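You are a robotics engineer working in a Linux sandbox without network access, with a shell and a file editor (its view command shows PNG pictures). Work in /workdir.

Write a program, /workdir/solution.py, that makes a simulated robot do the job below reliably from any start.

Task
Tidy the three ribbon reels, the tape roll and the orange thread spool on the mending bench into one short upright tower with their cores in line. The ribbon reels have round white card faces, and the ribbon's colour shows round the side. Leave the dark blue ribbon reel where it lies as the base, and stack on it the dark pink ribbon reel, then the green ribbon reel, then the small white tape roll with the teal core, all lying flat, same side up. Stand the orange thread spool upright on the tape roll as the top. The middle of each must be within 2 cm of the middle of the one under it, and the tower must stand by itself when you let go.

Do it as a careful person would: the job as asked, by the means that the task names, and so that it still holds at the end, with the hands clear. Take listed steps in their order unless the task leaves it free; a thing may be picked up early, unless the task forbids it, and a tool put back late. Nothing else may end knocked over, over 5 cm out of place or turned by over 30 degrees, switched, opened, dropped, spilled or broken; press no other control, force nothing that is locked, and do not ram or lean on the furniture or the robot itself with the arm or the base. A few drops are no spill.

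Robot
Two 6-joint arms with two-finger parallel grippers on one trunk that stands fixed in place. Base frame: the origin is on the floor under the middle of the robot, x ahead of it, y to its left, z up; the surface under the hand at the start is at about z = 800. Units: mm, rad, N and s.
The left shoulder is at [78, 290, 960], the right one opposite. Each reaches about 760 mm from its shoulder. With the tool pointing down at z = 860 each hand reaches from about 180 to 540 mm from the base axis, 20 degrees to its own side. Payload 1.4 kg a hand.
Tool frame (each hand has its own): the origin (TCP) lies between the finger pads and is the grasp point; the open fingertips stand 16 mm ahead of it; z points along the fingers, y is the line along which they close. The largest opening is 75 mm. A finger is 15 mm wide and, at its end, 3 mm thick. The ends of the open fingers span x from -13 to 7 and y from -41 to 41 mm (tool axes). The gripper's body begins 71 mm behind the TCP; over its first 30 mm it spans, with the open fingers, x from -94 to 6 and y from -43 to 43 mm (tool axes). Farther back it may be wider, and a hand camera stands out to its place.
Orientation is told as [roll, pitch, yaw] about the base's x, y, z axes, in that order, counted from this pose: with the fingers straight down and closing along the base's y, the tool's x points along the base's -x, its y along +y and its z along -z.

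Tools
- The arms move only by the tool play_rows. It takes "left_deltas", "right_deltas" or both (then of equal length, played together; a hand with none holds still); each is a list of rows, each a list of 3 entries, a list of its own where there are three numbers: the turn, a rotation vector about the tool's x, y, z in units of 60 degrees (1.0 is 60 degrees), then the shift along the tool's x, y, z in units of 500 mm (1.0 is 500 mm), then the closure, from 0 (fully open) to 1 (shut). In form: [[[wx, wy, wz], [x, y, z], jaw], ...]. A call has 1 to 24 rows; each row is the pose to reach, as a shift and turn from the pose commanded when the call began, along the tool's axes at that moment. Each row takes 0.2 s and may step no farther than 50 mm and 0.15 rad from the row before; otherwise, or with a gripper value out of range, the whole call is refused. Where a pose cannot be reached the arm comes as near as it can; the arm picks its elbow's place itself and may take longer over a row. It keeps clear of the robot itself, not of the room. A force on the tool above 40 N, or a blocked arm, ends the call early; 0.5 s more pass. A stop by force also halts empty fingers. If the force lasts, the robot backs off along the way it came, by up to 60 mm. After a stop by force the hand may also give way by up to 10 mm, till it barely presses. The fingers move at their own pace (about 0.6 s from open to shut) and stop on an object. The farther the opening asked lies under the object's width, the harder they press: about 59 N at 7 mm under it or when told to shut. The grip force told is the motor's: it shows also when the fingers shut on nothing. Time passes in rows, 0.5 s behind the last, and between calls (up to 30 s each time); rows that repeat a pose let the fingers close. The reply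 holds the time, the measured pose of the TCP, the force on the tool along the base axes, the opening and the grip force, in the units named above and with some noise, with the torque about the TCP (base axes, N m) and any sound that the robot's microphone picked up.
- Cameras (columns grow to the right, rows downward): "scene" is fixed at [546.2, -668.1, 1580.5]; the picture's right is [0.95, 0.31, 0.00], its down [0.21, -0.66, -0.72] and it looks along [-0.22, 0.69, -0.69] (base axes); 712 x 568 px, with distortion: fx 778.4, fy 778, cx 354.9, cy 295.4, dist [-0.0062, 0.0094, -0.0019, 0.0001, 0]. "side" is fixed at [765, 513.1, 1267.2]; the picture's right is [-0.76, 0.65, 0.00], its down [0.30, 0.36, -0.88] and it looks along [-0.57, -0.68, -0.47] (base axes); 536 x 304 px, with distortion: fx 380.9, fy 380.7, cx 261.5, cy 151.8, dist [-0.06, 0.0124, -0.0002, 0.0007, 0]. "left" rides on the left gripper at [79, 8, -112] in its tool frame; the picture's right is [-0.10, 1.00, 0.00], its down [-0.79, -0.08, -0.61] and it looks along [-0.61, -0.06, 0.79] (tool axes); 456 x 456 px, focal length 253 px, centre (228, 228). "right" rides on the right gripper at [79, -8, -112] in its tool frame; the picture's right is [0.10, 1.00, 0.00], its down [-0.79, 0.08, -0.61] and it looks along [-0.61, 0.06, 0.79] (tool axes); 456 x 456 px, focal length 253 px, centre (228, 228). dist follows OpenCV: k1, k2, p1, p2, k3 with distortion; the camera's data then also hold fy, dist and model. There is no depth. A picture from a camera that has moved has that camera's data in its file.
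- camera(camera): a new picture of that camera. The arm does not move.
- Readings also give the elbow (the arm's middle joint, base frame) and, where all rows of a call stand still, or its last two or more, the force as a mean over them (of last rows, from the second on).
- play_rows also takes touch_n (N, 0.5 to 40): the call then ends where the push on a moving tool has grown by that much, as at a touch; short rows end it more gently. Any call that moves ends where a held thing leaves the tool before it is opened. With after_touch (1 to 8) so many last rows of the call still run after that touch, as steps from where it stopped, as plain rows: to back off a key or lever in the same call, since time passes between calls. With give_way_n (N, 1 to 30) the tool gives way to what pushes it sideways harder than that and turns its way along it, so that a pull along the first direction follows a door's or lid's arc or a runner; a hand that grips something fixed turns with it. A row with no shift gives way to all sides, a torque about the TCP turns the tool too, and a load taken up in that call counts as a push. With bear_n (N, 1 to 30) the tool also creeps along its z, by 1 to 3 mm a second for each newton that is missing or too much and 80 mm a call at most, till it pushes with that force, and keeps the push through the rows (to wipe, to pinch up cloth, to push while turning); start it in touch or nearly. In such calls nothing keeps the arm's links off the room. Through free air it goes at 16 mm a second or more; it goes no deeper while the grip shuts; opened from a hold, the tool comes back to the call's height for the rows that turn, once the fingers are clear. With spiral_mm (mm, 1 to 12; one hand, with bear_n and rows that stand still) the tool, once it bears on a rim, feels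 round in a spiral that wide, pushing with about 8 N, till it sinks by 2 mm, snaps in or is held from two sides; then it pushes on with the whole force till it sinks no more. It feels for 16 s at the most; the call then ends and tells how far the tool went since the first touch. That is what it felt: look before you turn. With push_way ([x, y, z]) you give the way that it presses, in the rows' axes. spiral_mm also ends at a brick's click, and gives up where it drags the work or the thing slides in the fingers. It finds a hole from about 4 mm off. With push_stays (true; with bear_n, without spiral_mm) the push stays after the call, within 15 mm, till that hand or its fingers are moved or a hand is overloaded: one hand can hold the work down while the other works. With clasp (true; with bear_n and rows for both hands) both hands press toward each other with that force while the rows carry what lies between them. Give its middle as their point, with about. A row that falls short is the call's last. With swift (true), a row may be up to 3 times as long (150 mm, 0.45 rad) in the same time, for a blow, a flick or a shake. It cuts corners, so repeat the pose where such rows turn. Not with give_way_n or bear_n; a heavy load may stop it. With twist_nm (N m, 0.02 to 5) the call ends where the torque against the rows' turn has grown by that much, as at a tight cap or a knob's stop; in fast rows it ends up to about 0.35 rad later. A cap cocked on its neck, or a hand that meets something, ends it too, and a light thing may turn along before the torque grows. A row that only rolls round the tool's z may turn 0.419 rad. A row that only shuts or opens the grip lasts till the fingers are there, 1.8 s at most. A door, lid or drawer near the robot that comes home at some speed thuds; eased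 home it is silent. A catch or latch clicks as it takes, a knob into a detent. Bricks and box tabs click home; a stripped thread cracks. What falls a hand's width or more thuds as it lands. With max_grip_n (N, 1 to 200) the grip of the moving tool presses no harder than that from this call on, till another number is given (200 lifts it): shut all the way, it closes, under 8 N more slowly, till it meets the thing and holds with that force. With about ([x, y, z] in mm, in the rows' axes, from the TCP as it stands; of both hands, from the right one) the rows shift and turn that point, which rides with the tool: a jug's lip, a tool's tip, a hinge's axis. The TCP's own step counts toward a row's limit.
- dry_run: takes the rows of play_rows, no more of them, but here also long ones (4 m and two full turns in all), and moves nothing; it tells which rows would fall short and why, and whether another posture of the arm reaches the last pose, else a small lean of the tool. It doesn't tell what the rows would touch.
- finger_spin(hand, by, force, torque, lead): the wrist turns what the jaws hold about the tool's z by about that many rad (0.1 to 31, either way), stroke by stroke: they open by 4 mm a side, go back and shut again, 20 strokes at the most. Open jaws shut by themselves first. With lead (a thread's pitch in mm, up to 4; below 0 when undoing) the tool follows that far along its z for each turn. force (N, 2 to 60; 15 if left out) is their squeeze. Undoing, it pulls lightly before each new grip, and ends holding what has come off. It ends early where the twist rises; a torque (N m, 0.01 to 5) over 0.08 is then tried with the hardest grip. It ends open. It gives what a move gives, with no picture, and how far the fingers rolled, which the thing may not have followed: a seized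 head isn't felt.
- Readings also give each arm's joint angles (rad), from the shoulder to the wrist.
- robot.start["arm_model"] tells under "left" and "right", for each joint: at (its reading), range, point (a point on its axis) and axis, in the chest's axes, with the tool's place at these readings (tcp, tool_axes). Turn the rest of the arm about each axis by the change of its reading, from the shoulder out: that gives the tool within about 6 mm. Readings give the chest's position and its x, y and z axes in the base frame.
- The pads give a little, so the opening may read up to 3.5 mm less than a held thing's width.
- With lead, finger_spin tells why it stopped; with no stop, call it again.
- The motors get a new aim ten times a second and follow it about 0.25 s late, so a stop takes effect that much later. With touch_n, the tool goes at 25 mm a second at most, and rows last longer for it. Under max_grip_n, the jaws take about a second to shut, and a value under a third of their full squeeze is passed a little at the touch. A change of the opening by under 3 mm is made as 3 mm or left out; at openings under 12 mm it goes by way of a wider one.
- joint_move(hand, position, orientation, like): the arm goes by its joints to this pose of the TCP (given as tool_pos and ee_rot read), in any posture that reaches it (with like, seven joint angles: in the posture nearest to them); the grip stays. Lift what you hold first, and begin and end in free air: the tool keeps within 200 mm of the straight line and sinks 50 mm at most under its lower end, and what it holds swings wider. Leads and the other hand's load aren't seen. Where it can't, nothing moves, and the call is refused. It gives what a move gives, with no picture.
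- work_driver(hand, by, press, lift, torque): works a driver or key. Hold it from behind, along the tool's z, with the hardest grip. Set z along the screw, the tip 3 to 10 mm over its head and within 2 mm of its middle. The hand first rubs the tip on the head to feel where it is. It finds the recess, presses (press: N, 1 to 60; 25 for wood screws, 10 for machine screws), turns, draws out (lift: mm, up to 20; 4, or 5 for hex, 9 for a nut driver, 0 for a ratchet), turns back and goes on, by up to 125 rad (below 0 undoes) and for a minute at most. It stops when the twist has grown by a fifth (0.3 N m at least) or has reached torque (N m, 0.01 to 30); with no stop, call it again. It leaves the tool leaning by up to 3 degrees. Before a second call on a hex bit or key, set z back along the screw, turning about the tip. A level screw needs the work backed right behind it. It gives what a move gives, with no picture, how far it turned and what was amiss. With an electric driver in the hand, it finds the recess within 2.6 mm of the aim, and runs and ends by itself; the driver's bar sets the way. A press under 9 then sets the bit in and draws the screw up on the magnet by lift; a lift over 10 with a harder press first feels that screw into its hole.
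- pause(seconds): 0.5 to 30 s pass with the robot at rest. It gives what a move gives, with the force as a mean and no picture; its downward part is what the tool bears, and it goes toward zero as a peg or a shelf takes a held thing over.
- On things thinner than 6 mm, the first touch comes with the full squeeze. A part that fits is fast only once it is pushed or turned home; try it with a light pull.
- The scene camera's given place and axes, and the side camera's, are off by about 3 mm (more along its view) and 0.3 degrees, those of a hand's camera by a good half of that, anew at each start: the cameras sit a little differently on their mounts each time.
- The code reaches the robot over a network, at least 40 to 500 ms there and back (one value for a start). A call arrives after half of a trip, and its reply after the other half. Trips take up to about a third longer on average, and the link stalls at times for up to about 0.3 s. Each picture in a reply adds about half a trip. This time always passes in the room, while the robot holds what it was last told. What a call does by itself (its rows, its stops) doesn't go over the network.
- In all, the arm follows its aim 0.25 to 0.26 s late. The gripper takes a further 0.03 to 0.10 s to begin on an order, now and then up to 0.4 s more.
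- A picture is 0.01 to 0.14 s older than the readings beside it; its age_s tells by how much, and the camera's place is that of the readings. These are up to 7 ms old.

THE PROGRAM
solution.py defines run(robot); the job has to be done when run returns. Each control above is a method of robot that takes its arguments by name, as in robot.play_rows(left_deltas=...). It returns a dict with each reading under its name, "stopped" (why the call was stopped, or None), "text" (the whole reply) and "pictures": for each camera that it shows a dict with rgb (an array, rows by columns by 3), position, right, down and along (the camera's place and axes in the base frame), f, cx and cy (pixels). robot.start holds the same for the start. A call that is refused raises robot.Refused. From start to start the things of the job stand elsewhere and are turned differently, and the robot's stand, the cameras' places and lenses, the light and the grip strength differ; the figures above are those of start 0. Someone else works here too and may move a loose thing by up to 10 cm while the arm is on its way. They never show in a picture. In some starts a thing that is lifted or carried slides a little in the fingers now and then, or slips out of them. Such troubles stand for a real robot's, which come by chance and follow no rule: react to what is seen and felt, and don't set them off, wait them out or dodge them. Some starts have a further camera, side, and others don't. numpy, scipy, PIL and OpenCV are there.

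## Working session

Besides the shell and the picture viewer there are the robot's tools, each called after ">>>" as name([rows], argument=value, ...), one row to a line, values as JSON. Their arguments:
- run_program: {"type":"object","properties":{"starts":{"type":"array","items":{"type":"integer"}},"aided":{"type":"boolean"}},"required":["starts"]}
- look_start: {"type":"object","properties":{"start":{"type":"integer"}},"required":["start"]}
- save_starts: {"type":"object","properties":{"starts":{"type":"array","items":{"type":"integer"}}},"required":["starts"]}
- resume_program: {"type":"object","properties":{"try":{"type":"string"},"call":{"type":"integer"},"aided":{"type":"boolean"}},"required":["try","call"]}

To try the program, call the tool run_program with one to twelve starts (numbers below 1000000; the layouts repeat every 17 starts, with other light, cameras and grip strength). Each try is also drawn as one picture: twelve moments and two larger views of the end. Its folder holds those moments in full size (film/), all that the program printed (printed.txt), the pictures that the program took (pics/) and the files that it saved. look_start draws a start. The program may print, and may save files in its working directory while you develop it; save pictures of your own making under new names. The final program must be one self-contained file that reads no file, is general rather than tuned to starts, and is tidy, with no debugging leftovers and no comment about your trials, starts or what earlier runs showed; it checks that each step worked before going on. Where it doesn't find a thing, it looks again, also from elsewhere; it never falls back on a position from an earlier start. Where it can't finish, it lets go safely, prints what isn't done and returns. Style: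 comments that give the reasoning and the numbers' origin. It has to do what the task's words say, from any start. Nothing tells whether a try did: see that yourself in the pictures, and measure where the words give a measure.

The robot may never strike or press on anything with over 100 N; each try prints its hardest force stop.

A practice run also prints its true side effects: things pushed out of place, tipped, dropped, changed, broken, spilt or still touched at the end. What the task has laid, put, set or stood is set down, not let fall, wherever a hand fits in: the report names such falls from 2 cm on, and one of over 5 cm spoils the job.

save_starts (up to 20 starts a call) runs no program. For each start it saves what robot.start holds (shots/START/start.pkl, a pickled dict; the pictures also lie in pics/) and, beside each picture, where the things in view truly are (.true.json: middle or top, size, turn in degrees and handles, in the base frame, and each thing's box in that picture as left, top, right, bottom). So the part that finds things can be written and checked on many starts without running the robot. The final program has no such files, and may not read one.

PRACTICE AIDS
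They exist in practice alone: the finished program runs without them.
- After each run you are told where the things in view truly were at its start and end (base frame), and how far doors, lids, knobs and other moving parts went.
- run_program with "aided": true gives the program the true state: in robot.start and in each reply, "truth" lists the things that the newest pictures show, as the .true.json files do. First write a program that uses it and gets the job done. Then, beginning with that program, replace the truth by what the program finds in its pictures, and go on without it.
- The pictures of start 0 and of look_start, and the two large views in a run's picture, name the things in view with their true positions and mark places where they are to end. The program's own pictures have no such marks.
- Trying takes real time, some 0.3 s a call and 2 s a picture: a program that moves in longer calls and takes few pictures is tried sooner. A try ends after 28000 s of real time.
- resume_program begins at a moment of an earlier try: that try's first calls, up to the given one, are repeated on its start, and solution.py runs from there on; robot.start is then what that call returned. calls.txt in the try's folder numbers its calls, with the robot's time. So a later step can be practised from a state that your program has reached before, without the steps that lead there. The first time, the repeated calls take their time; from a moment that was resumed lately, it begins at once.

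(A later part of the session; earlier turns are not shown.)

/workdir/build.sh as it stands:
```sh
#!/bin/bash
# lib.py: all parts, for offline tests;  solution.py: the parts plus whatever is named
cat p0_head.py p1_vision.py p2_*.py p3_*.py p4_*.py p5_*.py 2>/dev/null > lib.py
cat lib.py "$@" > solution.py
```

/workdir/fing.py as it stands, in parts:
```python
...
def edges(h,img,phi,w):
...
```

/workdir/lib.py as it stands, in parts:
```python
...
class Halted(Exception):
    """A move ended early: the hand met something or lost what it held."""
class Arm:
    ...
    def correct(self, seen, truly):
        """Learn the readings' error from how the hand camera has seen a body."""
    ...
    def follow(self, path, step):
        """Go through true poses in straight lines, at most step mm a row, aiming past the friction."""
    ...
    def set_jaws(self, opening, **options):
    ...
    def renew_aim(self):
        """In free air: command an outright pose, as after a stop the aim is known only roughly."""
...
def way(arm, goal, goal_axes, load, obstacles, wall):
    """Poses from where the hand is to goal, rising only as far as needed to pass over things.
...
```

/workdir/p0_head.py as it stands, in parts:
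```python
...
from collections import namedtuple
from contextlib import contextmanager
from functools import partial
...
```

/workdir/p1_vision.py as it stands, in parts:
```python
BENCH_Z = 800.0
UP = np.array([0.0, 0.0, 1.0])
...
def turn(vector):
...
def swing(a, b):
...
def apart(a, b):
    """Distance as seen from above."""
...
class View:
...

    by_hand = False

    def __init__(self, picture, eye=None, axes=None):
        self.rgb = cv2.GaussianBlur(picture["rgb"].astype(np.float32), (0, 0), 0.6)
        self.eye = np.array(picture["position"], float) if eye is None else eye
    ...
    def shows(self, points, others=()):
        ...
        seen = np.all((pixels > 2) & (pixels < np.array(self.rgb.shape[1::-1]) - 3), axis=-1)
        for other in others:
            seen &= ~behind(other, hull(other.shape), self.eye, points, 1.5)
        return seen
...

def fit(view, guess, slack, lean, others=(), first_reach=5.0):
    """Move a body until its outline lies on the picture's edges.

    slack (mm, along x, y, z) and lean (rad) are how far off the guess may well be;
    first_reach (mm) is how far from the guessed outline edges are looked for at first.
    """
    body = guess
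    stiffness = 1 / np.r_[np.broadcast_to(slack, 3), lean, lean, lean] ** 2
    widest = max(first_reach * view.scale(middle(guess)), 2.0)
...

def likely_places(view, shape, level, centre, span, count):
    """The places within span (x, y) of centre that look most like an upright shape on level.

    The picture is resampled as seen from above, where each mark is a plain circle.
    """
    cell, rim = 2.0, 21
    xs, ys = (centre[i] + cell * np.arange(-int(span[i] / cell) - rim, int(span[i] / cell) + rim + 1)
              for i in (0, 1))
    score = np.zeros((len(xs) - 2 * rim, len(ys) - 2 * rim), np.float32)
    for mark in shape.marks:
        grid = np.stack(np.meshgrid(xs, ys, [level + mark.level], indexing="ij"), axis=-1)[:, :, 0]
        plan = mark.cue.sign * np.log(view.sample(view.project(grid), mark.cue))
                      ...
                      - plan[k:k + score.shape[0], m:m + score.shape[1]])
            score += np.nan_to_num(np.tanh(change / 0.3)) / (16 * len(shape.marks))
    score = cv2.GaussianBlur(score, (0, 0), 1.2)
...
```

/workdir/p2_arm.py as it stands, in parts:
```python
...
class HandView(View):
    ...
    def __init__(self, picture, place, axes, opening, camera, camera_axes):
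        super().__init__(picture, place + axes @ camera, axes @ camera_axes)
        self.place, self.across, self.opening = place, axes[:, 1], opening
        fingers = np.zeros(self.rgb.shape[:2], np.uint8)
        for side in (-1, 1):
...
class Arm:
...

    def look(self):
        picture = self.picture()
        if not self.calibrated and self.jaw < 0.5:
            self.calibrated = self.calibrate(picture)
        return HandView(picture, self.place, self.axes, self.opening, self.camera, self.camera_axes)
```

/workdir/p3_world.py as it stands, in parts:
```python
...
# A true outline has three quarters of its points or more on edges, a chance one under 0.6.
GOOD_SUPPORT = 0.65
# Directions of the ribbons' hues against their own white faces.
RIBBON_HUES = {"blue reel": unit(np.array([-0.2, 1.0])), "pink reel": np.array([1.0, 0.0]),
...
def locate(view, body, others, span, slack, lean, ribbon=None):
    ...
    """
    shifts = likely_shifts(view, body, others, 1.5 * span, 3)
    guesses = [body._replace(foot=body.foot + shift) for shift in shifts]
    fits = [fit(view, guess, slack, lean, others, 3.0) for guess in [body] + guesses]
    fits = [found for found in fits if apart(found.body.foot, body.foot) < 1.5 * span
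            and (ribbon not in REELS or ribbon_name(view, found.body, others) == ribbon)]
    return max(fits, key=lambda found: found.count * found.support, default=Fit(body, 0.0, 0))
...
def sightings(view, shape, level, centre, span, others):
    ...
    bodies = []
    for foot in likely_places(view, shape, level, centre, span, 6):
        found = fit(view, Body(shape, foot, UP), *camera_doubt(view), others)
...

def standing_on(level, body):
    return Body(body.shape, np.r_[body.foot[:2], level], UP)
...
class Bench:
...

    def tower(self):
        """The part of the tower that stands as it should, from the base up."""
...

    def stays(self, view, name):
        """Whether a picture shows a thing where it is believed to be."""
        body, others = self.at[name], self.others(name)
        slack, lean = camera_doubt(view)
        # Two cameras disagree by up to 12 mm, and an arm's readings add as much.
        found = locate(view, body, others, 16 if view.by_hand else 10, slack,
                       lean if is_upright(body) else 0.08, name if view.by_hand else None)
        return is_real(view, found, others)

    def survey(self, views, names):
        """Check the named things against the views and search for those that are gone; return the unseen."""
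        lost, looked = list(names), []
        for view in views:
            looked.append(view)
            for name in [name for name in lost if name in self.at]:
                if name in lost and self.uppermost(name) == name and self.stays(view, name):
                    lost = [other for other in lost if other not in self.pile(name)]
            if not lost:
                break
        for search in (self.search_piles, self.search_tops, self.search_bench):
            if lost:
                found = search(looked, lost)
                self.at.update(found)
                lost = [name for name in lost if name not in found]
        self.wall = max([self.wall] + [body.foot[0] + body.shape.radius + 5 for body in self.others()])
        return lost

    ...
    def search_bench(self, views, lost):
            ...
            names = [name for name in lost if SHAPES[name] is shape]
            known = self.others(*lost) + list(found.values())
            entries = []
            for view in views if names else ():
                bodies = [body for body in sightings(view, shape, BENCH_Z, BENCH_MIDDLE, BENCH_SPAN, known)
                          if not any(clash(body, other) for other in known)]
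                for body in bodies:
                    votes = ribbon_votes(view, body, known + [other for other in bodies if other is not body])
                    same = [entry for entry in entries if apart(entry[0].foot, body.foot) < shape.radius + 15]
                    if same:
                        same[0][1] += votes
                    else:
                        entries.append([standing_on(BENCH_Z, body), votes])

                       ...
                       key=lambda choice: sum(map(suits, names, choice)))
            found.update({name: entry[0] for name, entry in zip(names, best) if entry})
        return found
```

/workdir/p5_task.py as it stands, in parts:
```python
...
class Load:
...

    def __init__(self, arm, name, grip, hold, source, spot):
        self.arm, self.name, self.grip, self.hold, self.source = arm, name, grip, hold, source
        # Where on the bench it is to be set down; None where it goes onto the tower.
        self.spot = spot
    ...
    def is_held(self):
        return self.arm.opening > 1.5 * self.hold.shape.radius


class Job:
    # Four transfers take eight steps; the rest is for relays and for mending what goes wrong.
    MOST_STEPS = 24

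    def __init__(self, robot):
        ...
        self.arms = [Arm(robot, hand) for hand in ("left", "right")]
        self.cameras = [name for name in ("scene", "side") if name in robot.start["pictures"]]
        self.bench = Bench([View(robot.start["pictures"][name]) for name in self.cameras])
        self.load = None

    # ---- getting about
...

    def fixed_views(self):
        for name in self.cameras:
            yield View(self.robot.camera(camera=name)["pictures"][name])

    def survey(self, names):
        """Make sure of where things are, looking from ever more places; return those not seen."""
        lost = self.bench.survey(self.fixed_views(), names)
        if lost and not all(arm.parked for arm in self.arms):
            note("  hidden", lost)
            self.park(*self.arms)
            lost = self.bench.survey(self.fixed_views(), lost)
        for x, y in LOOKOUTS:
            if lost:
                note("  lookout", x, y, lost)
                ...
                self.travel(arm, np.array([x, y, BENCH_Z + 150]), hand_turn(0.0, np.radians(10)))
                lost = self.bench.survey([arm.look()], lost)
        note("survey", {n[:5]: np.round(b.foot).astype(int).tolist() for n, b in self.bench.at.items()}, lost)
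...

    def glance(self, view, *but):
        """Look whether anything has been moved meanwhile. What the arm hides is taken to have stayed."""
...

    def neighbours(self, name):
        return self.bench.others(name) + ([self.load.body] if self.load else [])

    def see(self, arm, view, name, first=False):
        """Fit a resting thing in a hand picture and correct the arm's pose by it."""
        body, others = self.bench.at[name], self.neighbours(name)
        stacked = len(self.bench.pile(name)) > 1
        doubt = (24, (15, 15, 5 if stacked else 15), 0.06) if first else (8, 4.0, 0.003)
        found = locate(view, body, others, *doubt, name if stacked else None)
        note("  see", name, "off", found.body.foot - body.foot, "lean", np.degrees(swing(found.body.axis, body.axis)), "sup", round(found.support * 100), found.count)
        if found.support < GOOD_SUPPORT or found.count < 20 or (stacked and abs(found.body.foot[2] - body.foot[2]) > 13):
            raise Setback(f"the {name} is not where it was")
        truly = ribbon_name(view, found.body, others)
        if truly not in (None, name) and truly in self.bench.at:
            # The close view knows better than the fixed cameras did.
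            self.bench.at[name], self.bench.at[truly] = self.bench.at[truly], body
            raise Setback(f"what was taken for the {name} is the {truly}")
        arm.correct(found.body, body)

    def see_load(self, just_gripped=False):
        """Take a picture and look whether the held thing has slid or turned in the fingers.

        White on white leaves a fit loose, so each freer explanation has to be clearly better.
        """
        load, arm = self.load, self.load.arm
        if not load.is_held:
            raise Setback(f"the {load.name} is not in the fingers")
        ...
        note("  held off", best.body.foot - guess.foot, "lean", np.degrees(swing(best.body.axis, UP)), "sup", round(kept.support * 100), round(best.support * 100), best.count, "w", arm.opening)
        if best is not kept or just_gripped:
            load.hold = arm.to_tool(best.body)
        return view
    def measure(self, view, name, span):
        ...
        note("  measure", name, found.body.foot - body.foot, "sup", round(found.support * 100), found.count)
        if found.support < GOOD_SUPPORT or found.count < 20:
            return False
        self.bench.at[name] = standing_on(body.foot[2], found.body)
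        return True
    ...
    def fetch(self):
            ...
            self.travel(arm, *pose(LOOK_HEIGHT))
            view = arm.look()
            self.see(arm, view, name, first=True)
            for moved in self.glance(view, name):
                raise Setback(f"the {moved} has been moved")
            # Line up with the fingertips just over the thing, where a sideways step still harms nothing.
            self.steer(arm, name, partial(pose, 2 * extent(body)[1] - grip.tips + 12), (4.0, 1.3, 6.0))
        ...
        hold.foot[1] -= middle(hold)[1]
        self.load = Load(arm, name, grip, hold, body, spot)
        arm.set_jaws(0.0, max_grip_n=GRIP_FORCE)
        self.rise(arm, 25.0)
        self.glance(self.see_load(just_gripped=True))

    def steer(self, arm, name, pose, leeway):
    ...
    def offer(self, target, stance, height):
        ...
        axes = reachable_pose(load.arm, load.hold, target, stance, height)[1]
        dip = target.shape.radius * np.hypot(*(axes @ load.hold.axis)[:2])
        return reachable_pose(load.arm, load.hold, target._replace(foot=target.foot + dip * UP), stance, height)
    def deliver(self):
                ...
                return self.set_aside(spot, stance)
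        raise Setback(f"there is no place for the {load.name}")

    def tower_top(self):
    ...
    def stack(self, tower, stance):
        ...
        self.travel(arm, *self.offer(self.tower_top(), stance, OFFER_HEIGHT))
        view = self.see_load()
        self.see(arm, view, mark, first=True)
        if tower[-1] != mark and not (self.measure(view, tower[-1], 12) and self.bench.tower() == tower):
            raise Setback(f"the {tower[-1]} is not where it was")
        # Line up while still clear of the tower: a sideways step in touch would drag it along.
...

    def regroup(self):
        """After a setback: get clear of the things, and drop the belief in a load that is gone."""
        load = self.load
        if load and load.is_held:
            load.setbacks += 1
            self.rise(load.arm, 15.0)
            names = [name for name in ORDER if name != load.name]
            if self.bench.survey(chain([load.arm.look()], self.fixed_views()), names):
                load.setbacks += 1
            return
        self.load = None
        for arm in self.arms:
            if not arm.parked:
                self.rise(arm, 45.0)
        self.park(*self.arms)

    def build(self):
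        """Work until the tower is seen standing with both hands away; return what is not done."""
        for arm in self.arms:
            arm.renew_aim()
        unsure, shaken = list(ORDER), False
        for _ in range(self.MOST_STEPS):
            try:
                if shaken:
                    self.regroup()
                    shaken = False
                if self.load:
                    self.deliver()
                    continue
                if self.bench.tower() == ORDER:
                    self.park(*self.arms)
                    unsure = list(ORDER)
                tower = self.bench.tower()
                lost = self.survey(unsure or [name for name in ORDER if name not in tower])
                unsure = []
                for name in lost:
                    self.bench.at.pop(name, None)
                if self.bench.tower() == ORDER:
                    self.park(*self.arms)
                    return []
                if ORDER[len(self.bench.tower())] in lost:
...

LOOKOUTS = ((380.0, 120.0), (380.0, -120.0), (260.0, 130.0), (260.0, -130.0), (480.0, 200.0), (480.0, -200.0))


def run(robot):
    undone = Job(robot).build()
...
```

```bash
cd /workdir && python3 - <<'E'
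def sub(path, *pairs):
    p=open(path).read()
    for a,b in pairs:
        assert p.count(a)==1,(path,p.count(a),a)
        p=p.replace(a,b)
    open(path,'w').write(p)

sub('p1_vision.py',
('''def fit(view, guess, slack, lean, others=(), first_reach=5.0):''','''def fit(view, guess, slack, lean, others=(), first_reach=5.0, first_shift=0.0):'''),
('''    slack (mm, along x, y, z) and lean (rad) are how far off the guess may well be;
    first_reach (mm) is how far from the guessed outline edges are looked for at first.
    """
    body = guess
''','''    slack (mm, along x, y, z) and lean (rad) are how far off the guess may well be. At first,
    edges are looked for within first_reach (mm) of the guess as moved by first_shift.
    """
    body = guess._replace(foot=guess.foot + first_shift)
'''),
('''def likely_places(view, shape, level, centre, span, count):
    """The places within span (x, y) of centre that look most like an upright shape on level.
''','''def likely_places(view, marks, level, centre, span, count):
    """The places on a level, within span (x, y) of centre, that show a thing's marks best.
'''),
("    cell, rim = 2.0, 21\n","    cell = 2.0\n    rim = int(max(mark.outer for mark in marks) / cell) + 1\n"),
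("    for mark in shape.marks:\n","    for mark in marks:\n"),
("(16 * len(shape.marks))","(16 * len(marks))"),
)
sub('p2_arm.py',
("        self.place, self.across, self.opening = place, axes[:, 1], opening\n","        self.picture, self.place, self.across, self.opening = picture, place, axes[:, 1], opening\n"),
('''    def look(self):
        picture = self.picture()
        if not self.calibrated and self.jaw < 0.5:
            self.calibrated = self.calibrate(picture)
        return HandView(picture, self.place, self.axes, self.opening, self.camera, self.camera_axes)
''','''    def view(self, picture):
        return HandView(picture, self.place, self.axes, self.opening, self.camera, self.camera_axes)

    def look(self):
        picture = self.picture()
        if not self.calibrated and self.jaw < 0.5:
            self.calibrated = self.calibrate(picture)
        return self.view(picture)

'''))
sub('p3_world.py',
('''    shifts = likely_shifts(view, body, others, 1.5 * span, 3)
    guesses = [body._replace(foot=body.foot + shift) for shift in shifts]
    fits = [fit(view, guess, slack, lean, others, 3.0) for guess in [body] + guesses]
    fits = [found for found in fits if apart(found.body.foot, body.foot) < 1.5 * span
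''','''    fits = [fit(view, body, slack, lean, others, 3.0, shift)
            for shift in (0.0, *likely_shifts(view, body, others, 1.5 * span, 3))]
    fits = [found for found in fits if np.linalg.norm(found.body.foot - body.foot) < 1.5 * span
'''),
("likely_places(view, shape, level, centre, span, 6)","likely_places(view, shape.marks, level, centre, span, 6)"),
)
E
./build.sh devwrap.py; OMP_NUM_THREADS=1 python3 t11.py 007 008; cat t6.py
```

```text
007_start1 8 REEL 24 (None,) old [  2.9 -23.4  -7.7] 0.37 45 new [  3.3 -23.9  13.9] 0.94 116
007_start1 98 SPOOL 24 (None,) old [-5.2  0.8 -0.4] 0.14 12 new [-14.2  15.2 -12.3] 0.2 16
007_start13 92 SPOOL 8 (None,) old [ 1.2 -2.8  1. ] 0.71 60 new [-2.  -2.9  1.7] 0.72 61
007_start9 67 REEL 8 ('pink reel',) old [ 0.5 -0.2 -0.7] 0.77 34 new [ 2.1 -1.1 -2.8] 0.95 40
008_start19 103 SPOOL 8 (None,) old [ 2.1  2.  -0.1] 0.65 55 new [ 2.1  2.  -0.1] 0.65 55
008_start22 90 TAPE 12 ('tape roll',) old [-11.1  -9.9   0.1] 0.36 8 new [-12.1   8.7   0.2] 0.3 8
008_start25 95 SPOOL 8 (None,) old [ 3.5  0.8 -1.1] 0.66 56 new [ 0.3 -0.1 -0.1] 0.64 54
008_start25 97 SPOOL 8 (None,) old [-0.3  0.2  0.2] 0.71 60 new [-0.5  0.1  0.3] 0.66 56
008_start27 57 REEL 8 ('pink reel',) old [ 0.   0.3 -0.6] 0.84 36 new [ 1.4 -1.  -2.9] 1.0 40
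008_start28 99 SPOOL 8 (None,) old [ 0.6 -0.4  0.6] 0.71 60 new [ 0.6 -0.4  0.6] 0.71 60
008_start32 47 REEL 8 ('pink reel',) old [ 0.1 -0.9 -0.6] 0.51 23 new [ 0.5 -0.7 -0.9] 0.87 39
008_start32 55 REEL 8 ('pink reel',) old [ 1.5 -2.8 -1.1] 0.65 33 new [ 2.5 -2.8 -2. ] 0.86 44
008_start32 81 REEL 24 ('pink reel',) old [ -2.5 -13.    2. ] 0.62 47 new [ 4.8 -4.5 -1.7] 0.88 61
008_start32 100 TAPE 24 (None,) old [ -1.6 -13.3  -0.6] 0.25 19 new [ 11.5 -11.1  14.5] 1.0 75
516 reel old [0.65 0.8  0.91 0.97] new [0.84 0.88 0.95 0.98] t 0.12215776897480622
from dev import *
import sys,time
class R:
    def __init__(s,st): s.start=st
for s in map(int,sys.argv[1:]):
    st=pickle.load(open(f'shots/{s}/start.pkl','rb'))
    B=bodies(json.load(open(f'shots/{s}/pics/000_scene.true.json'))['things'])
    j=L.Job(R(st)); b=j.bench; t0=time.time()
    views=[L.View(st['pictures'][c]) for c in j.cameras]; m=b.survey(views,L.ORDER)
    err=[round(L.apart(b.at[n].foot,B[i][0].foot)) for n,i in zip(L.ORDER,(1,0,2,3,4))]
    stay=[''.join('1' if b.stays(v,n) else '0' for n in L.ORDER) for v in views]
    o=[]; t1=time.time()
    for _ in range(9):
        if b.tower()==L.ORDER: break
        n,may=L.next_move(j.arms,b); p,spot=L.plan_move(j.arms,b,n,may)
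        if not p: o.append('NONE '+n); break
        o.append('%s %s c%d t%d g%d%s'%(n[0],p.arm.hand[0],p.cost,round(np.degrees(np.arccos(-p.hold.axis[2]))),p.grip.ahead,' ->%s'%spot.foot[:2] if spot else ''))
        b.at[n]=spot or L.Body(L.SHAPES[n],L.top(b.at[b.tower()[-1]]),L.UP)
    print(s,m,err,stay,round(b.wall),o,'%.1f %.1f'%(t1-t0,time.time()-t1))
```

```bash
cd /workdir && cat > ed.py <<'E'
def sub(path, *pairs):
    p=open(path).read()
    for a,b in pairs:
        assert p.count(a)==1,(path,p.count(a),a)
        p=p.replace(a,b)
    open(path,'w').write(p)
def between(path,a,b,new):
    p=open(path).read(); i=p.index(a); j=p.index(b,i) if b else len(p)
    open(path,'w').write(p[:i]+new+p[j:])
E
python3 - <<'E'
from ed import *
sub('p3_world.py',
('''def standing_on(level, body):''','''def dropped_to_bench(body, eye):
    """A body slid along the line of sight until its lowest edge lies on the bench."""
    sight = middle(body) - eye
    return body._replace(foot=body.foot + sight * (BENCH_Z + extent(body)[1] - middle(body)[2]) / sight[2])


def fallen_sighting(view, name, others):
    """The best fit of a thing that leans on another or lies on its side, or None."""
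    shape = SHAPES[name]
    cue, leans = (ORANGE, [90]) if shape is SPOOL else (WHITE, [25, 55, 85])
    blob = Mark(shape.radius, 5.0, shape.radius + 15, cue)
    fits = []
    for foot in likely_places(view, [blob], BENCH_Z, BENCH_MIDDLE, BENCH_SPAN, 12):
        centre = foot + blob.level * UP
        if not view.shows(centre[None], others)[0]:
            continue
        for lean, spoke in product(np.radians(leans), ring(12)):
            axis = turn(lean * spoke) @ UP
            guess = dropped_to_bench(Body(shape, centre - axis * shape.height / 2, axis), view.eye)
            found = fit(view, guess, (10, 10, 3), 0.2, others, 8.0)
            if is_real(view, found, others) and (name not in REELS or ribbon_name(view, found.body, others) == name):
                fits.append(found)
    return max(fits, key=lambda found: found.count * found.support ** 2, default=None)


def standing_on(level, body):'''),
('''    def stays(self, view, name):
        """Whether a picture shows a thing where it is believed to be."""
        body, others = self.at[name], self.others(name)
        slack, lean = camera_doubt(view)
        # Two cameras disagree by up to 12 mm, and an arm's readings add as much.
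        found = locate(view, body, others, 16 if view.by_hand else 10, slack,
                       lean if is_upright(body) else 0.08, name if view.by_hand else None)
        return is_real(view, found, others)
''','''    def seen_shift(self, view, name):
        """How far from its believed place a picture shows a thing; None unless it shows it near there."""
        body, others = self.at[name], self.others(name)
        slack, lean = camera_doubt(view)
        # Two cameras disagree by up to 15 mm, and an arm's readings add half as much again.
        found = locate(view, body, others, 16 if view.by_hand else 10, slack,
                       lean if is_upright(body) else 0.08, name if view.by_hand else None)
        if is_real(view, found, others) and ribbon_name(view, found.body, others) in (None, name):
            return found.body.foot - body.foot
        return None

    def camera_error(self, view):
        """How far a fixed camera shows everything from where the others have put it."""
        shifts = [self.seen_shift(view, name) for name in self.at]
        return np.median([shift for shift in shifts if shift is not None] or [np.zeros(3)], axis=0)
'''),
("self.uppermost(name) == name and self.stays(view, name):","self.uppermost(name) == name and self.seen_shift(view, name) is not None:"),
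('''    def survey(self, views, names):
        """Check the named things against the views and search for those that are gone; return the unseen."""
''','''    def survey(self, views, names, may_have_fallen=False):
        """Check the named things against the views and search for those that are gone; return the unseen."""
'''),
("        for search in (self.search_piles, self.search_tops, self.search_bench):\n","        for search in [self.search_piles, self.search_tops, self.search_bench] + [self.search_fallen] * may_have_fallen:\n"),
('''                for body in bodies:
                    votes = ribbon_votes(view, body, known + [other for other in bodies if other is not body])
                    same =''','''                for body in bodies:
                    around = known + [other for other in bodies if other is not body]
                    # A reel high on the tower looks much like one on the bench behind it.
                    if ribbon_name(view, body, around) not in names + [None]:
                        continue
                    votes = ribbon_votes(view, body, around)
                    same ='''),
('''            found.update({name: entry[0] for name, entry in zip(names, best) if entry})
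        return found
''','''            found.update({name: entry[0] for name, entry in zip(names, best) if entry})
        return found

    def search_fallen(self, views, lost):
        found = {}
        for name, view in product(lost, views):
            if name not in found:
                sighting = fallen_sighting(view, name, self.others(*lost) + list(found.values()))
                if sighting:
                    found[name] = dropped_to_bench(sighting.body, view.eye)
        return found

'''))

sub('p5_task.py',
('''    MOST_STEPS = 24
''','''    MOST_STEPS = 30
    # Where a hand goes to look for what the fixed cameras do not show: all over the bench's free part.
    LOOKOUTS = ((380.0, 120.0), (380.0, -120.0), (260.0, 130.0), (260.0, -130.0), (480.0, 200.0), (480.0, -200.0))
'''),
('''        self.cameras = [name for name in ("scene", "side") if name in robot.start["pictures"]]
        self.bench = Bench([View(robot.start["pictures"][name]) for name in self.cameras])
        self.load = None
''','''        views = {name: View(robot.start["pictures"][name])
                 for name in ("scene", "side") if name in robot.start["pictures"]}
        self.bench = Bench(list(views.values()))
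        self.bench.survey(views.values(), ORDER)
        # The fixed cameras' places, moved so that they agree on the things.
        self.eyes = {name: view.eye - self.bench.camera_error(view) for name, view in views.items()}
        self.load = None
'''),
('''        for name in self.cameras:
            yield View(self.robot.camera(camera=name)["pictures"][name])
''','''        for name, eye in self.eyes.items():
            yield View(self.robot.camera(camera=name)["pictures"][name], eye)
'''),
('''        if lost and not all(arm.parked for arm in self.arms):
            note("  hidden", lost)
            self.park(*self.arms)
            lost = self.bench.survey(self.fixed_views(), lost)
        for x, y in LOOKOUTS:
''','''        if lost:
            note("  hidden", lost)
            self.park(*self.arms)
            lost = self.bench.survey(self.fixed_views(), lost, may_have_fallen=True)
        for x, y in self.LOOKOUTS:
'''),
("lost = self.bench.survey([arm.look()], lost)","lost = self.bench.survey([arm.look()], lost, may_have_fallen=True)"),
('''LOOKOUTS = ((380.0, 120.0), (380.0, -120.0), (260.0, 130.0), (260.0, -130.0), (480.0, 200.0), (480.0, -200.0))


def run''','def run'),
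)
between('p5_task.py','    def glance(self','    def neighbours','''    def glance(self, names, *hand_views):
        """Look whether loose things have been moved meanwhile. What the arm hides is taken to have stayed."""
        before, tower = dict(self.bench.at), self.bench.tower()
        names = [name for name in names if name not in tower or len(tower) == 1]
        self.bench.survey(chain(hand_views, self.fixed_views()), names)
        return [name for name in names if apart(before[name].foot, self.bench.at[name].foot) > 15]

''')
between('p5_task.py','    def see(self','    def see_load','''    def see(self, arm, view, name, first=False):
        """Fit a resting thing in a hand picture and correct the arm's pose by it; return the corrected view."""
        body, others = self.bench.at[name], self.neighbours(name)
        stacked = len(self.bench.pile(name)) > 1
        # Later looks know just where to expect the thing, but the hand's shadow dims its edges.
        doubt = (28, (15, 15, 5 if stacked else 15), 0.06) if first else (8, 4.0, 0.003)
        found = locate(view, body, others, *doubt, name if stacked else None)
        note("  see", name, "off", found.body.foot - body.foot, "lean", np.degrees(swing(found.body.axis, body.axis)), "sup", round(found.support * 100), found.count)
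        if (found.support < (GOOD_SUPPORT if first else FAIR_SUPPORT) or found.count < 20
                or (stacked and abs(found.body.foot[2] - body.foot[2]) > 13)):
            if name not in self.bench.tower():
                # It is searched for afresh, as a fixed camera might keep to a false sighting.
                del self.bench.at[name]
            raise Setback(f"the {name} is not where it was")
        truly = ribbon_name(view, found.body, others)
        if truly not in (None, name) and truly in self.bench.at:
            # The close view knows better than the fixed cameras did.
            self.bench.at[name], self.bench.at[truly] = self.bench.at[truly], body
            raise Setback(f"what was taken for the {name} is the {truly}")
        arm.correct(found.body, body)
        return arm.view(view.picture)

''')
sub('p3_world.py',("GOOD_SUPPORT = 0.65\n","GOOD_SUPPORT, FAIR_SUPPORT = 0.65, 0.5\n"))
sub('p5_task.py',
('''            view = arm.look()
            self.see(arm, view, name, first=True)
            for moved in self.glance(view, name):
                raise Setback(f"the {moved} has been moved")
''','''            expected = arm.place
            view = self.see(arm, arm.look(), name, first=True)
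            # A large correction may as well mean that the thing itself has been moved.
            moved = self.glance([name]) if apart(expected, arm.place) > 15 else []
            moved = moved or self.glance([other for other in self.bench.at if other != name], view)
            if moved:
                raise Setback(f"the {moved[0]} has been moved")
'''),
("        self.glance(self.see_load(just_gripped=True))\n","        self.glance(list(self.bench.at), self.see_load(just_gripped=True))\n"),
('''        view = self.see_load()
        self.see(arm, view, mark, first=True)
        if tower[-1] != mark and not (self.measure(view, tower[-1], 12) and self.bench.tower() == tower):
''','''        view = self.see(arm, self.see_load(), mark, first=True)
        if tower[-1] != mark and not (self.measure(view, tower[-1], 8) and self.bench.tower() == tower):
'''),
('''        if found.support < GOOD_SUPPORT or found.count < 20:
            return False
''','''        # Of the tape roll, white on white, little more than its core may show.
        if found.support < GOOD_SUPPORT or found.count < (10 if body.shape is TAPE else 20):
            return False
'''))
E
sed -i 's/views=\[L.View(st\[.pictures.\]\[c\]) for c in j.cameras\]/views=[L.View(st["pictures"][c],e) for c,e in j.eyes.items()]/; s/b.stays(v,n) else/b.seen_shift(v,n) is not None else/' t6.py; ./build.sh devwrap.py; python3 t6.py 0 1 2 3 4 5 6 7 8 9 10 11 12 13 14 15 16
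```

```text
0 [] [2, 1, 3, 4, 1] ['11111', '11111'] 645 ['p l c0 t35 g2', 'g l c0 t35 g2', 't l c0 t30 g11', 's l c0 t35 g0'] 1.4 5.4
1 [] [5, 5, 7, 7, 5] ['11111', '11111'] 797 ['p l c0 t25 g2', 'g l c0 t30 g2', 't l c0 t30 g11', 's r c2 t50 g0'] 1.5 5.3
2 [] [3, 4, 6, 6, 4] ['11111', '11111'] 743 ['p r c0 t35 g2', 'g r c0 t40 g2', 't l c11 t50 g11', 's r c1 t40 g0'] 1.5 5.7
3 [] [6, 7, 8, 7, 6] ['11111', '11111'] 693 ['p r c0 t30 g2', 'g r c0 t35 g2', 't l c1 t45 g11', 's r c0 t35 g0'] 1.5 5.8
4 [] [7, 6, 9, 10, 6] ['11111', '11111'] 631 ['p l c0 t25 g2', 'g l c0 t25 g2', 't l c0 t25 g11', 's r c0 t30 g0'] 1.6 5.0
5 [] [6, 5, 6, 6, 5] ['11111', '11111'] 683 ['p l c0 t25 g2', 'g l c0 t25 g2', 't l c0 t25 g11', 's r c0 t25 g0'] 1.3 4.6
6 [] [4, 4, 5, 5, 4] ['11111', '11111'] 641 ['p l c0 t25 g2', 'g l c0 t25 g2', 't l c1 t40 g11', 's r c0 t25 g0'] 1.1 5.5
7 [] [6, 6, 3, 4, 6] ['11111', '11110'] 703 ['p r c0 t30 g2', 'g r c0 t35 g2', 't l c0 t40 g11', 's r c0 t40 g0'] 1.5 6.6
8 [] [3, 3, 4, 4, 3] ['11111', '11111'] 643 ['p r c0 t25 g2', 'g l c0 t25 g2', 't l c1 t45 g11', 's r c9 t50 g8'] 1.3 6.8
9 [] [2, 5, 2, 2, 3] ['11111', '11111'] 645 ['t l c3 t45 g11 ->[480.   0.]', 'p l c0 t25 g2', 'g l c0 t25 g2', 't l c0 t30 g11', 's r c3 t50 g0'] 1.5 9.4
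10 [] [8, 7, 9, 8, 7] ['11111', '10111'] 690 ['p r c0 t25 g2', 'g r c0 t25 g2', 't r c0 t25 g11', 's r c0 t25 g0'] 1.3 5.7
11 [] [8, 10, 6, 7, 8] ['11111', '00000'] 689 ['p r c0 t30 g2', 'g l c0 t35 g2', 't l c0 t40 g11', 's l c15 t50 g8'] 1.5 7.7
12 [] [3, 4, 4, 3, 4] ['11111', '11110'] 735 ['p l c1 t45 g2', 'g l c1 t45 g2', 't l c1 t45 g11', 's r c11 t55 g0'] 1.5 6.4
13 [] [3, 4, 5, 4, 3] ['11111', '11111'] 699 ['p r c5 t50 g2', 'g l c6 t50 g2', 't l c7 t45 g11', 's r c10 t55 g0'] 1.6 6.1
14 [] [3, 2, 3, 4, 2] ['11111', '11111'] 691 ['p l c0 t30 g2', 'g l c0 t30 g2', 't l c0 t30 g11', 's r c2 t45 g0'] 1.6 6.2
15 [] [5, 4, 6, 7, 3] ['11111', '11111'] 743 ['p r c0 t30 g2', 'g r c0 t30 g2', 't l c1 t40 g11', 's r c0 t35 g0'] 1.2 5.5
16 [] [4, 5, 4, 2, 4] ['11111', '11111'] 743 ['p r c0 t30 g2', 'g l c0 t25 g2', 't l c0 t35 g11', 's r c3 t50 g0'] 1.1 5.9
```

```bash
cd /workdir && python3 - <<'E'
from ed import *
sub('p3_world.py',
('''    def seen_shift(self, view, name):''','''    def seen_shift(self, view, name, span):'''),
('''        # Two cameras disagree by up to 15 mm, and an arm's readings add half as much again.
        found = locate(view, body, others, 16 if view.by_hand else 10, slack,
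                       lean if is_upright(body) else 0.08, name if view.by_hand else None)
''','''        found = locate(view, body, others, span, slack, lean if is_upright(body) else 0.08,
                       name if view.by_hand else None)
'''),
('''        """How far a fixed camera shows everything from where the others have put it."""
        shifts = [self.seen_shift(view, name) for name in self.at]
''','''        """How far a fixed camera shows everything from where the first one has it: up to 25 mm."""
        shifts = [self.seen_shift(view, name, 20) for name in self.at]
'''),
("self.seen_shift(view, name) is not None:","self.seen_shift(view, name, span) is not None:"),
("            looked.append(view)\n","            looked.append(view)\n            span = 16 if view.by_hand else 8\n"),
)
sub('p0_head.py',("from contextlib import contextmanager","from contextlib import contextmanager, suppress"))
sub('p5_task.py',
('''    def __init__(self, arm, name, grip, hold, source, spot):
        self.arm, self.name, self.grip, self.hold, self.source = arm, name, grip, hold, source
''','''    def __init__(self, name, plan, hold, source, spot):
        self.name, self.arm, self.grip, self.hold = name, plan.arm, plan.grip, hold
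        self.source, self.stance = source, plan.stance
'''),
("Load(arm, name, grip, hold, body, spot)","Load(name, plan, hold, body, spot)"),
('''        raise Setback(f"there is no place for the {load.name}")
''','''        # What the hand has come from, it can go back to.
        return self.set_aside(load.source, load.stance)
'''),
("dip = target.shape.radius * np.hypot(*(axes @ load.hold.axis)[:2])","dip = target.shape.radius * np.linalg.norm(np.cross(axes @ load.hold.axis, target.axis))"),
('''        self.load = None

    # ---- getting about''','''        self.load = None
        # Whether anything may have happened to the things since they were last seen.
        self.shaken = False
        self.troubles = (Setback, Halted, robot.Refused)

    # ---- getting about'''),
)
between('p5_task.py','    def regroup(self)',None,'''    def regroup(self):
        """After a setback: get clear of the things and look at all of them again."""
        load = self.load
        if load and load.is_held:
            load.setbacks += 1
            self.rise(load.arm, 15.0)
            names = [name for name in ORDER if name != load.name]
            if self.bench.survey(chain([load.arm.look()], self.fixed_views()), names):
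                load.setbacks += 1
        else:
            self.withdraw()

    def withdraw(self):
        self.load = None
        for arm in self.arms:
            if not arm.parked:
                self.rise(arm, 45.0)
        self.park(*self.arms)

    def step(self):
        """Pick up or set down one thing; tell whether there is more that can be done."""
        if self.shaken:
            self.regroup()
        if self.load:
            self.shaken = False
            self.deliver()
            return True
        tower = self.bench.tower()
        if tower == ORDER:
            # Only with the hands away does it show whether the tower stands by itself.
            self.park(*self.arms)
        lost = self.survey([name for name in ORDER if self.shaken or tower == ORDER or name not in tower])
        self.shaken = False
        for name in lost:
            self.bench.at.pop(name, None)
        tower = self.bench.tower()
        if tower == ORDER or ORDER[len(tower)] in lost:
            return False
        self.fetch()
        return True

    def build(self):
        """Work until the tower stands or nothing more helps, and end with the hands empty and away."""
        for arm in self.arms:
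            arm.renew_aim()
        for _ in range(self.MOST_STEPS):
            try:
                if not self.step():
                    break
            except self.troubles as trouble:
                print("Setback:", trouble)
                self.shaken = True
        for _ in range(3):
            with suppress(*self.troubles):
                if self.load and self.load.is_held:
                    self.load.spot = self.load.source
                    self.deliver()
                return self.withdraw()


def run(robot):
    job = Job(robot)
    job.build()
    undone = ORDER[len(job.bench.tower()):]
    print("Not done: " + ", ".join(undone) + " not in the tower." if undone else "The tower stands.")
''')
E
sed -i 's/b.seen_shift(v,n)/b.seen_shift(v,n,8)/' t6.py; ./build.sh devwrap.py; python3 t6.py 7 10 11 12 | cut -c1-70
```

```text
Traceback (most recent call last):
  File "/workdir/t6.py", line 8, in <module>
    j=L.Job(R(st)); b=j.bench; t0=time.time()
  File "/workdir/lib.py", line 1237, in __init__
    self.troubles = (Setback, Halted, robot.Refused)
                                      ^^^^^^^^^^^^^
AttributeError: 'R' object has no attribute 'Refused'
```

```bash
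cd /workdir && python3 - <<'E'
from ed import *
sub('t6.py',("class R:\n","class R:\n    Refused=KeyError\n"))
sub('p1_vision.py',
("    by_hand = False\n","    by_hand = False\n    # Things in a hand, which hide part of the picture.\n    carried = ()\n"),
("        for other in others:\n            seen &=","        for other in chain(others, self.carried):\n            seen &="))
sub('p3_world.py',
("        body, others = self.at[name], self.others(name)\n        slack, lean = camera_doubt(view)\n",
 "        body, others = self.at[name], self.others(*(other for other in self.at if name in self.pile(other)))\n        slack, lean = camera_doubt(view)\n"),
('''            for name in [name for name in lost if name in self.at]:
                if name in lost and self.uppermost(name) == name and self.seen_shift(view, name, span) is not None:
''','''            # From the top down: a thing that is still up there vouches for those under it.
            for name in sorted(self.at, key=lambda name: -self.at[name].foot[2]):
                if name in lost and self.seen_shift(view, name, span) is not None:
'''),
('''            known = self.others(*lost) + list(found.values())
            entries = []
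''','''            known = self.others(*lost) + list(found.values()) + self.stacked(lost)
            entries = []
'''),
('''                    # A reel high on the tower looks much like one on the bench behind it.
''',''),
('''    def tower(self):''','''    def stacked(self, names):
        """Those that were last seen on another thing. Up there they look much like things on the bench behind."""
        return [self.at[name] for name in names if name in self.at and len(self.pile(name)) > 1]

    def tower(self):'''),
("fallen_sighting(view, name, self.others(*lost) + list(found.values()))","fallen_sighting(view, name, self.others(*lost) + list(found.values()) + self.stacked(lost))"),
)
sub('p5_task.py',
("        return self.arm.opening > 1.5 * self.hold.shape.radius\n","        return self.arm.jaw == 1 and self.arm.opening > 8\n"),
('''    def fixed_views(self):
        for name, eye in self.eyes.items():
            yield View(self.robot.camera(camera=name)["pictures"][name], eye)
''','''    def views(self, *hand_views):
        """The given views and then the fixed cameras', each taken only when it is asked for."""
        fixed = (View(self.robot.camera(camera=name)["pictures"][name], eye) for name, eye in self.eyes.items())
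        for view in chain(hand_views, fixed):
            view.carried = [self.load.body] if self.load else []
            yield view
'''),
("self.bench.survey(self.fixed_views(), names)","self.bench.survey(self.views(), names)"),
("self.bench.survey(self.fixed_views(), lost,","self.bench.survey(self.views(), lost,"),
("chain(hand_views, self.fixed_views())","self.views(*hand_views)"),
('''        if load and load.is_held:
            load.setbacks += 1
            self.rise(load.arm, 15.0)
            names = [name for name in ORDER if name != load.name]
            if self.bench.survey(chain([load.arm.look()], self.fixed_views()), names):
''','''        if load and load.arm.jaw == 1:
            # This also gives the fingers time to shut, if the thing has left them.
            self.rise(load.arm, 15.0)
        if load and load.is_held:
            load.setbacks += 1
            if self.bench.survey(self.views(load.arm.look()), [name for name in ORDER if name != load.name]):
'''),
('''        if best is not kept or just_gripped:
''','''        if best.support < FAIR_SUPPORT and load.spot is None:
            load.spot = load.source
            raise Setback(f"the {load.name} does not sit well in the fingers")
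        if best is not kept or just_gripped:
'''),
)
E
cat > inject.py <<'E'


# dev only: provoke troubles, chosen by the layout
SCEN = {382: [('drop', 'spool', .35)], 439: [('drop', 'spool', .85)], 347: [('drop', 'green reel', -42), ('shift', 'tape roll')],
        343: [('drop', 'pink reel', -40), ('drop', 'tape roll', -36)], 406: [('shift', 'pink reel'), ('shift', 'green reel'), ('drop', 'spool', -22)],
        461: [('drop', 'green reel', -22), ('drop', 'tape roll', .5), ('shift', 'spool')]}
_run2 = run
_travel, _deliver = Job.travel, Job.deliver
def run(robot):
    scen = list(SCEN.get(int(robot.start['truth'][0]['centre'][0]), []))
    def travel(s, arm, goal, axes):
        for e in scen:
            if s.load and e[0] == 'drop' and e[1] == s.load.name and s.load.spot is None:
                scen.remove(e)
                path = way(arm, goal, axes, s.load.hold, s.bench.others(), s.bench.wall)
                if e[2] > 0: path = path[:max(1, int(len(path) * e[2]))]
                else:
                    t = s.tower_top().foot
                    d = [apart(p + a @ s.load.hold.foot, t) for p, a in path]
                    path = path[:1 + int(np.argmin(np.abs(np.array(d) + e[2])))]
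                arm.follow(path, 18.0); print('INJECT', e, s.load.body.foot.round())
                arm.set_jaws(75.0); arm.set_jaws(0.0)
                raise Halted('injected')
        _travel(s, arm, goal, axes)
    def deliver(s):
        for e in scen:
            if e[0] == 'shift' and e[1] == s.load.name:
                scen.remove(e); print('INJECT', e)
                for n in s.bench.tower(): s.bench.at[n] = s.bench.at[n]._replace(foot=s.bench.at[n].foot + [-30, 55 * s.load.arm.side, 0])
        _deliver(s)
    Job.travel, Job.deliver = travel, deliver
    _run2(robot)
E
./build.sh devwrap.py inject.py;  python3 t6.py 7 10 11 12 | cut -c1-70
```

```text
7 [] [6, 6, 3, 4, 6] ['11111', '11110'] 703 ['p r c0 t30 g2', 'g r c0 
10 [] [8, 7, 9, 8, 7] ['11111', '10111'] 690 ['p r c0 t25 g2', 'g r c0
11 [] [8, 10, 6, 7, 8] ['11111', '11111'] 689 ['p r c0 t30 g2', 'g l c
12 [] [3, 4, 4, 3, 4] ['11111', '11110'] 735 ['p l c1 t45 g2', 'g l c1
```

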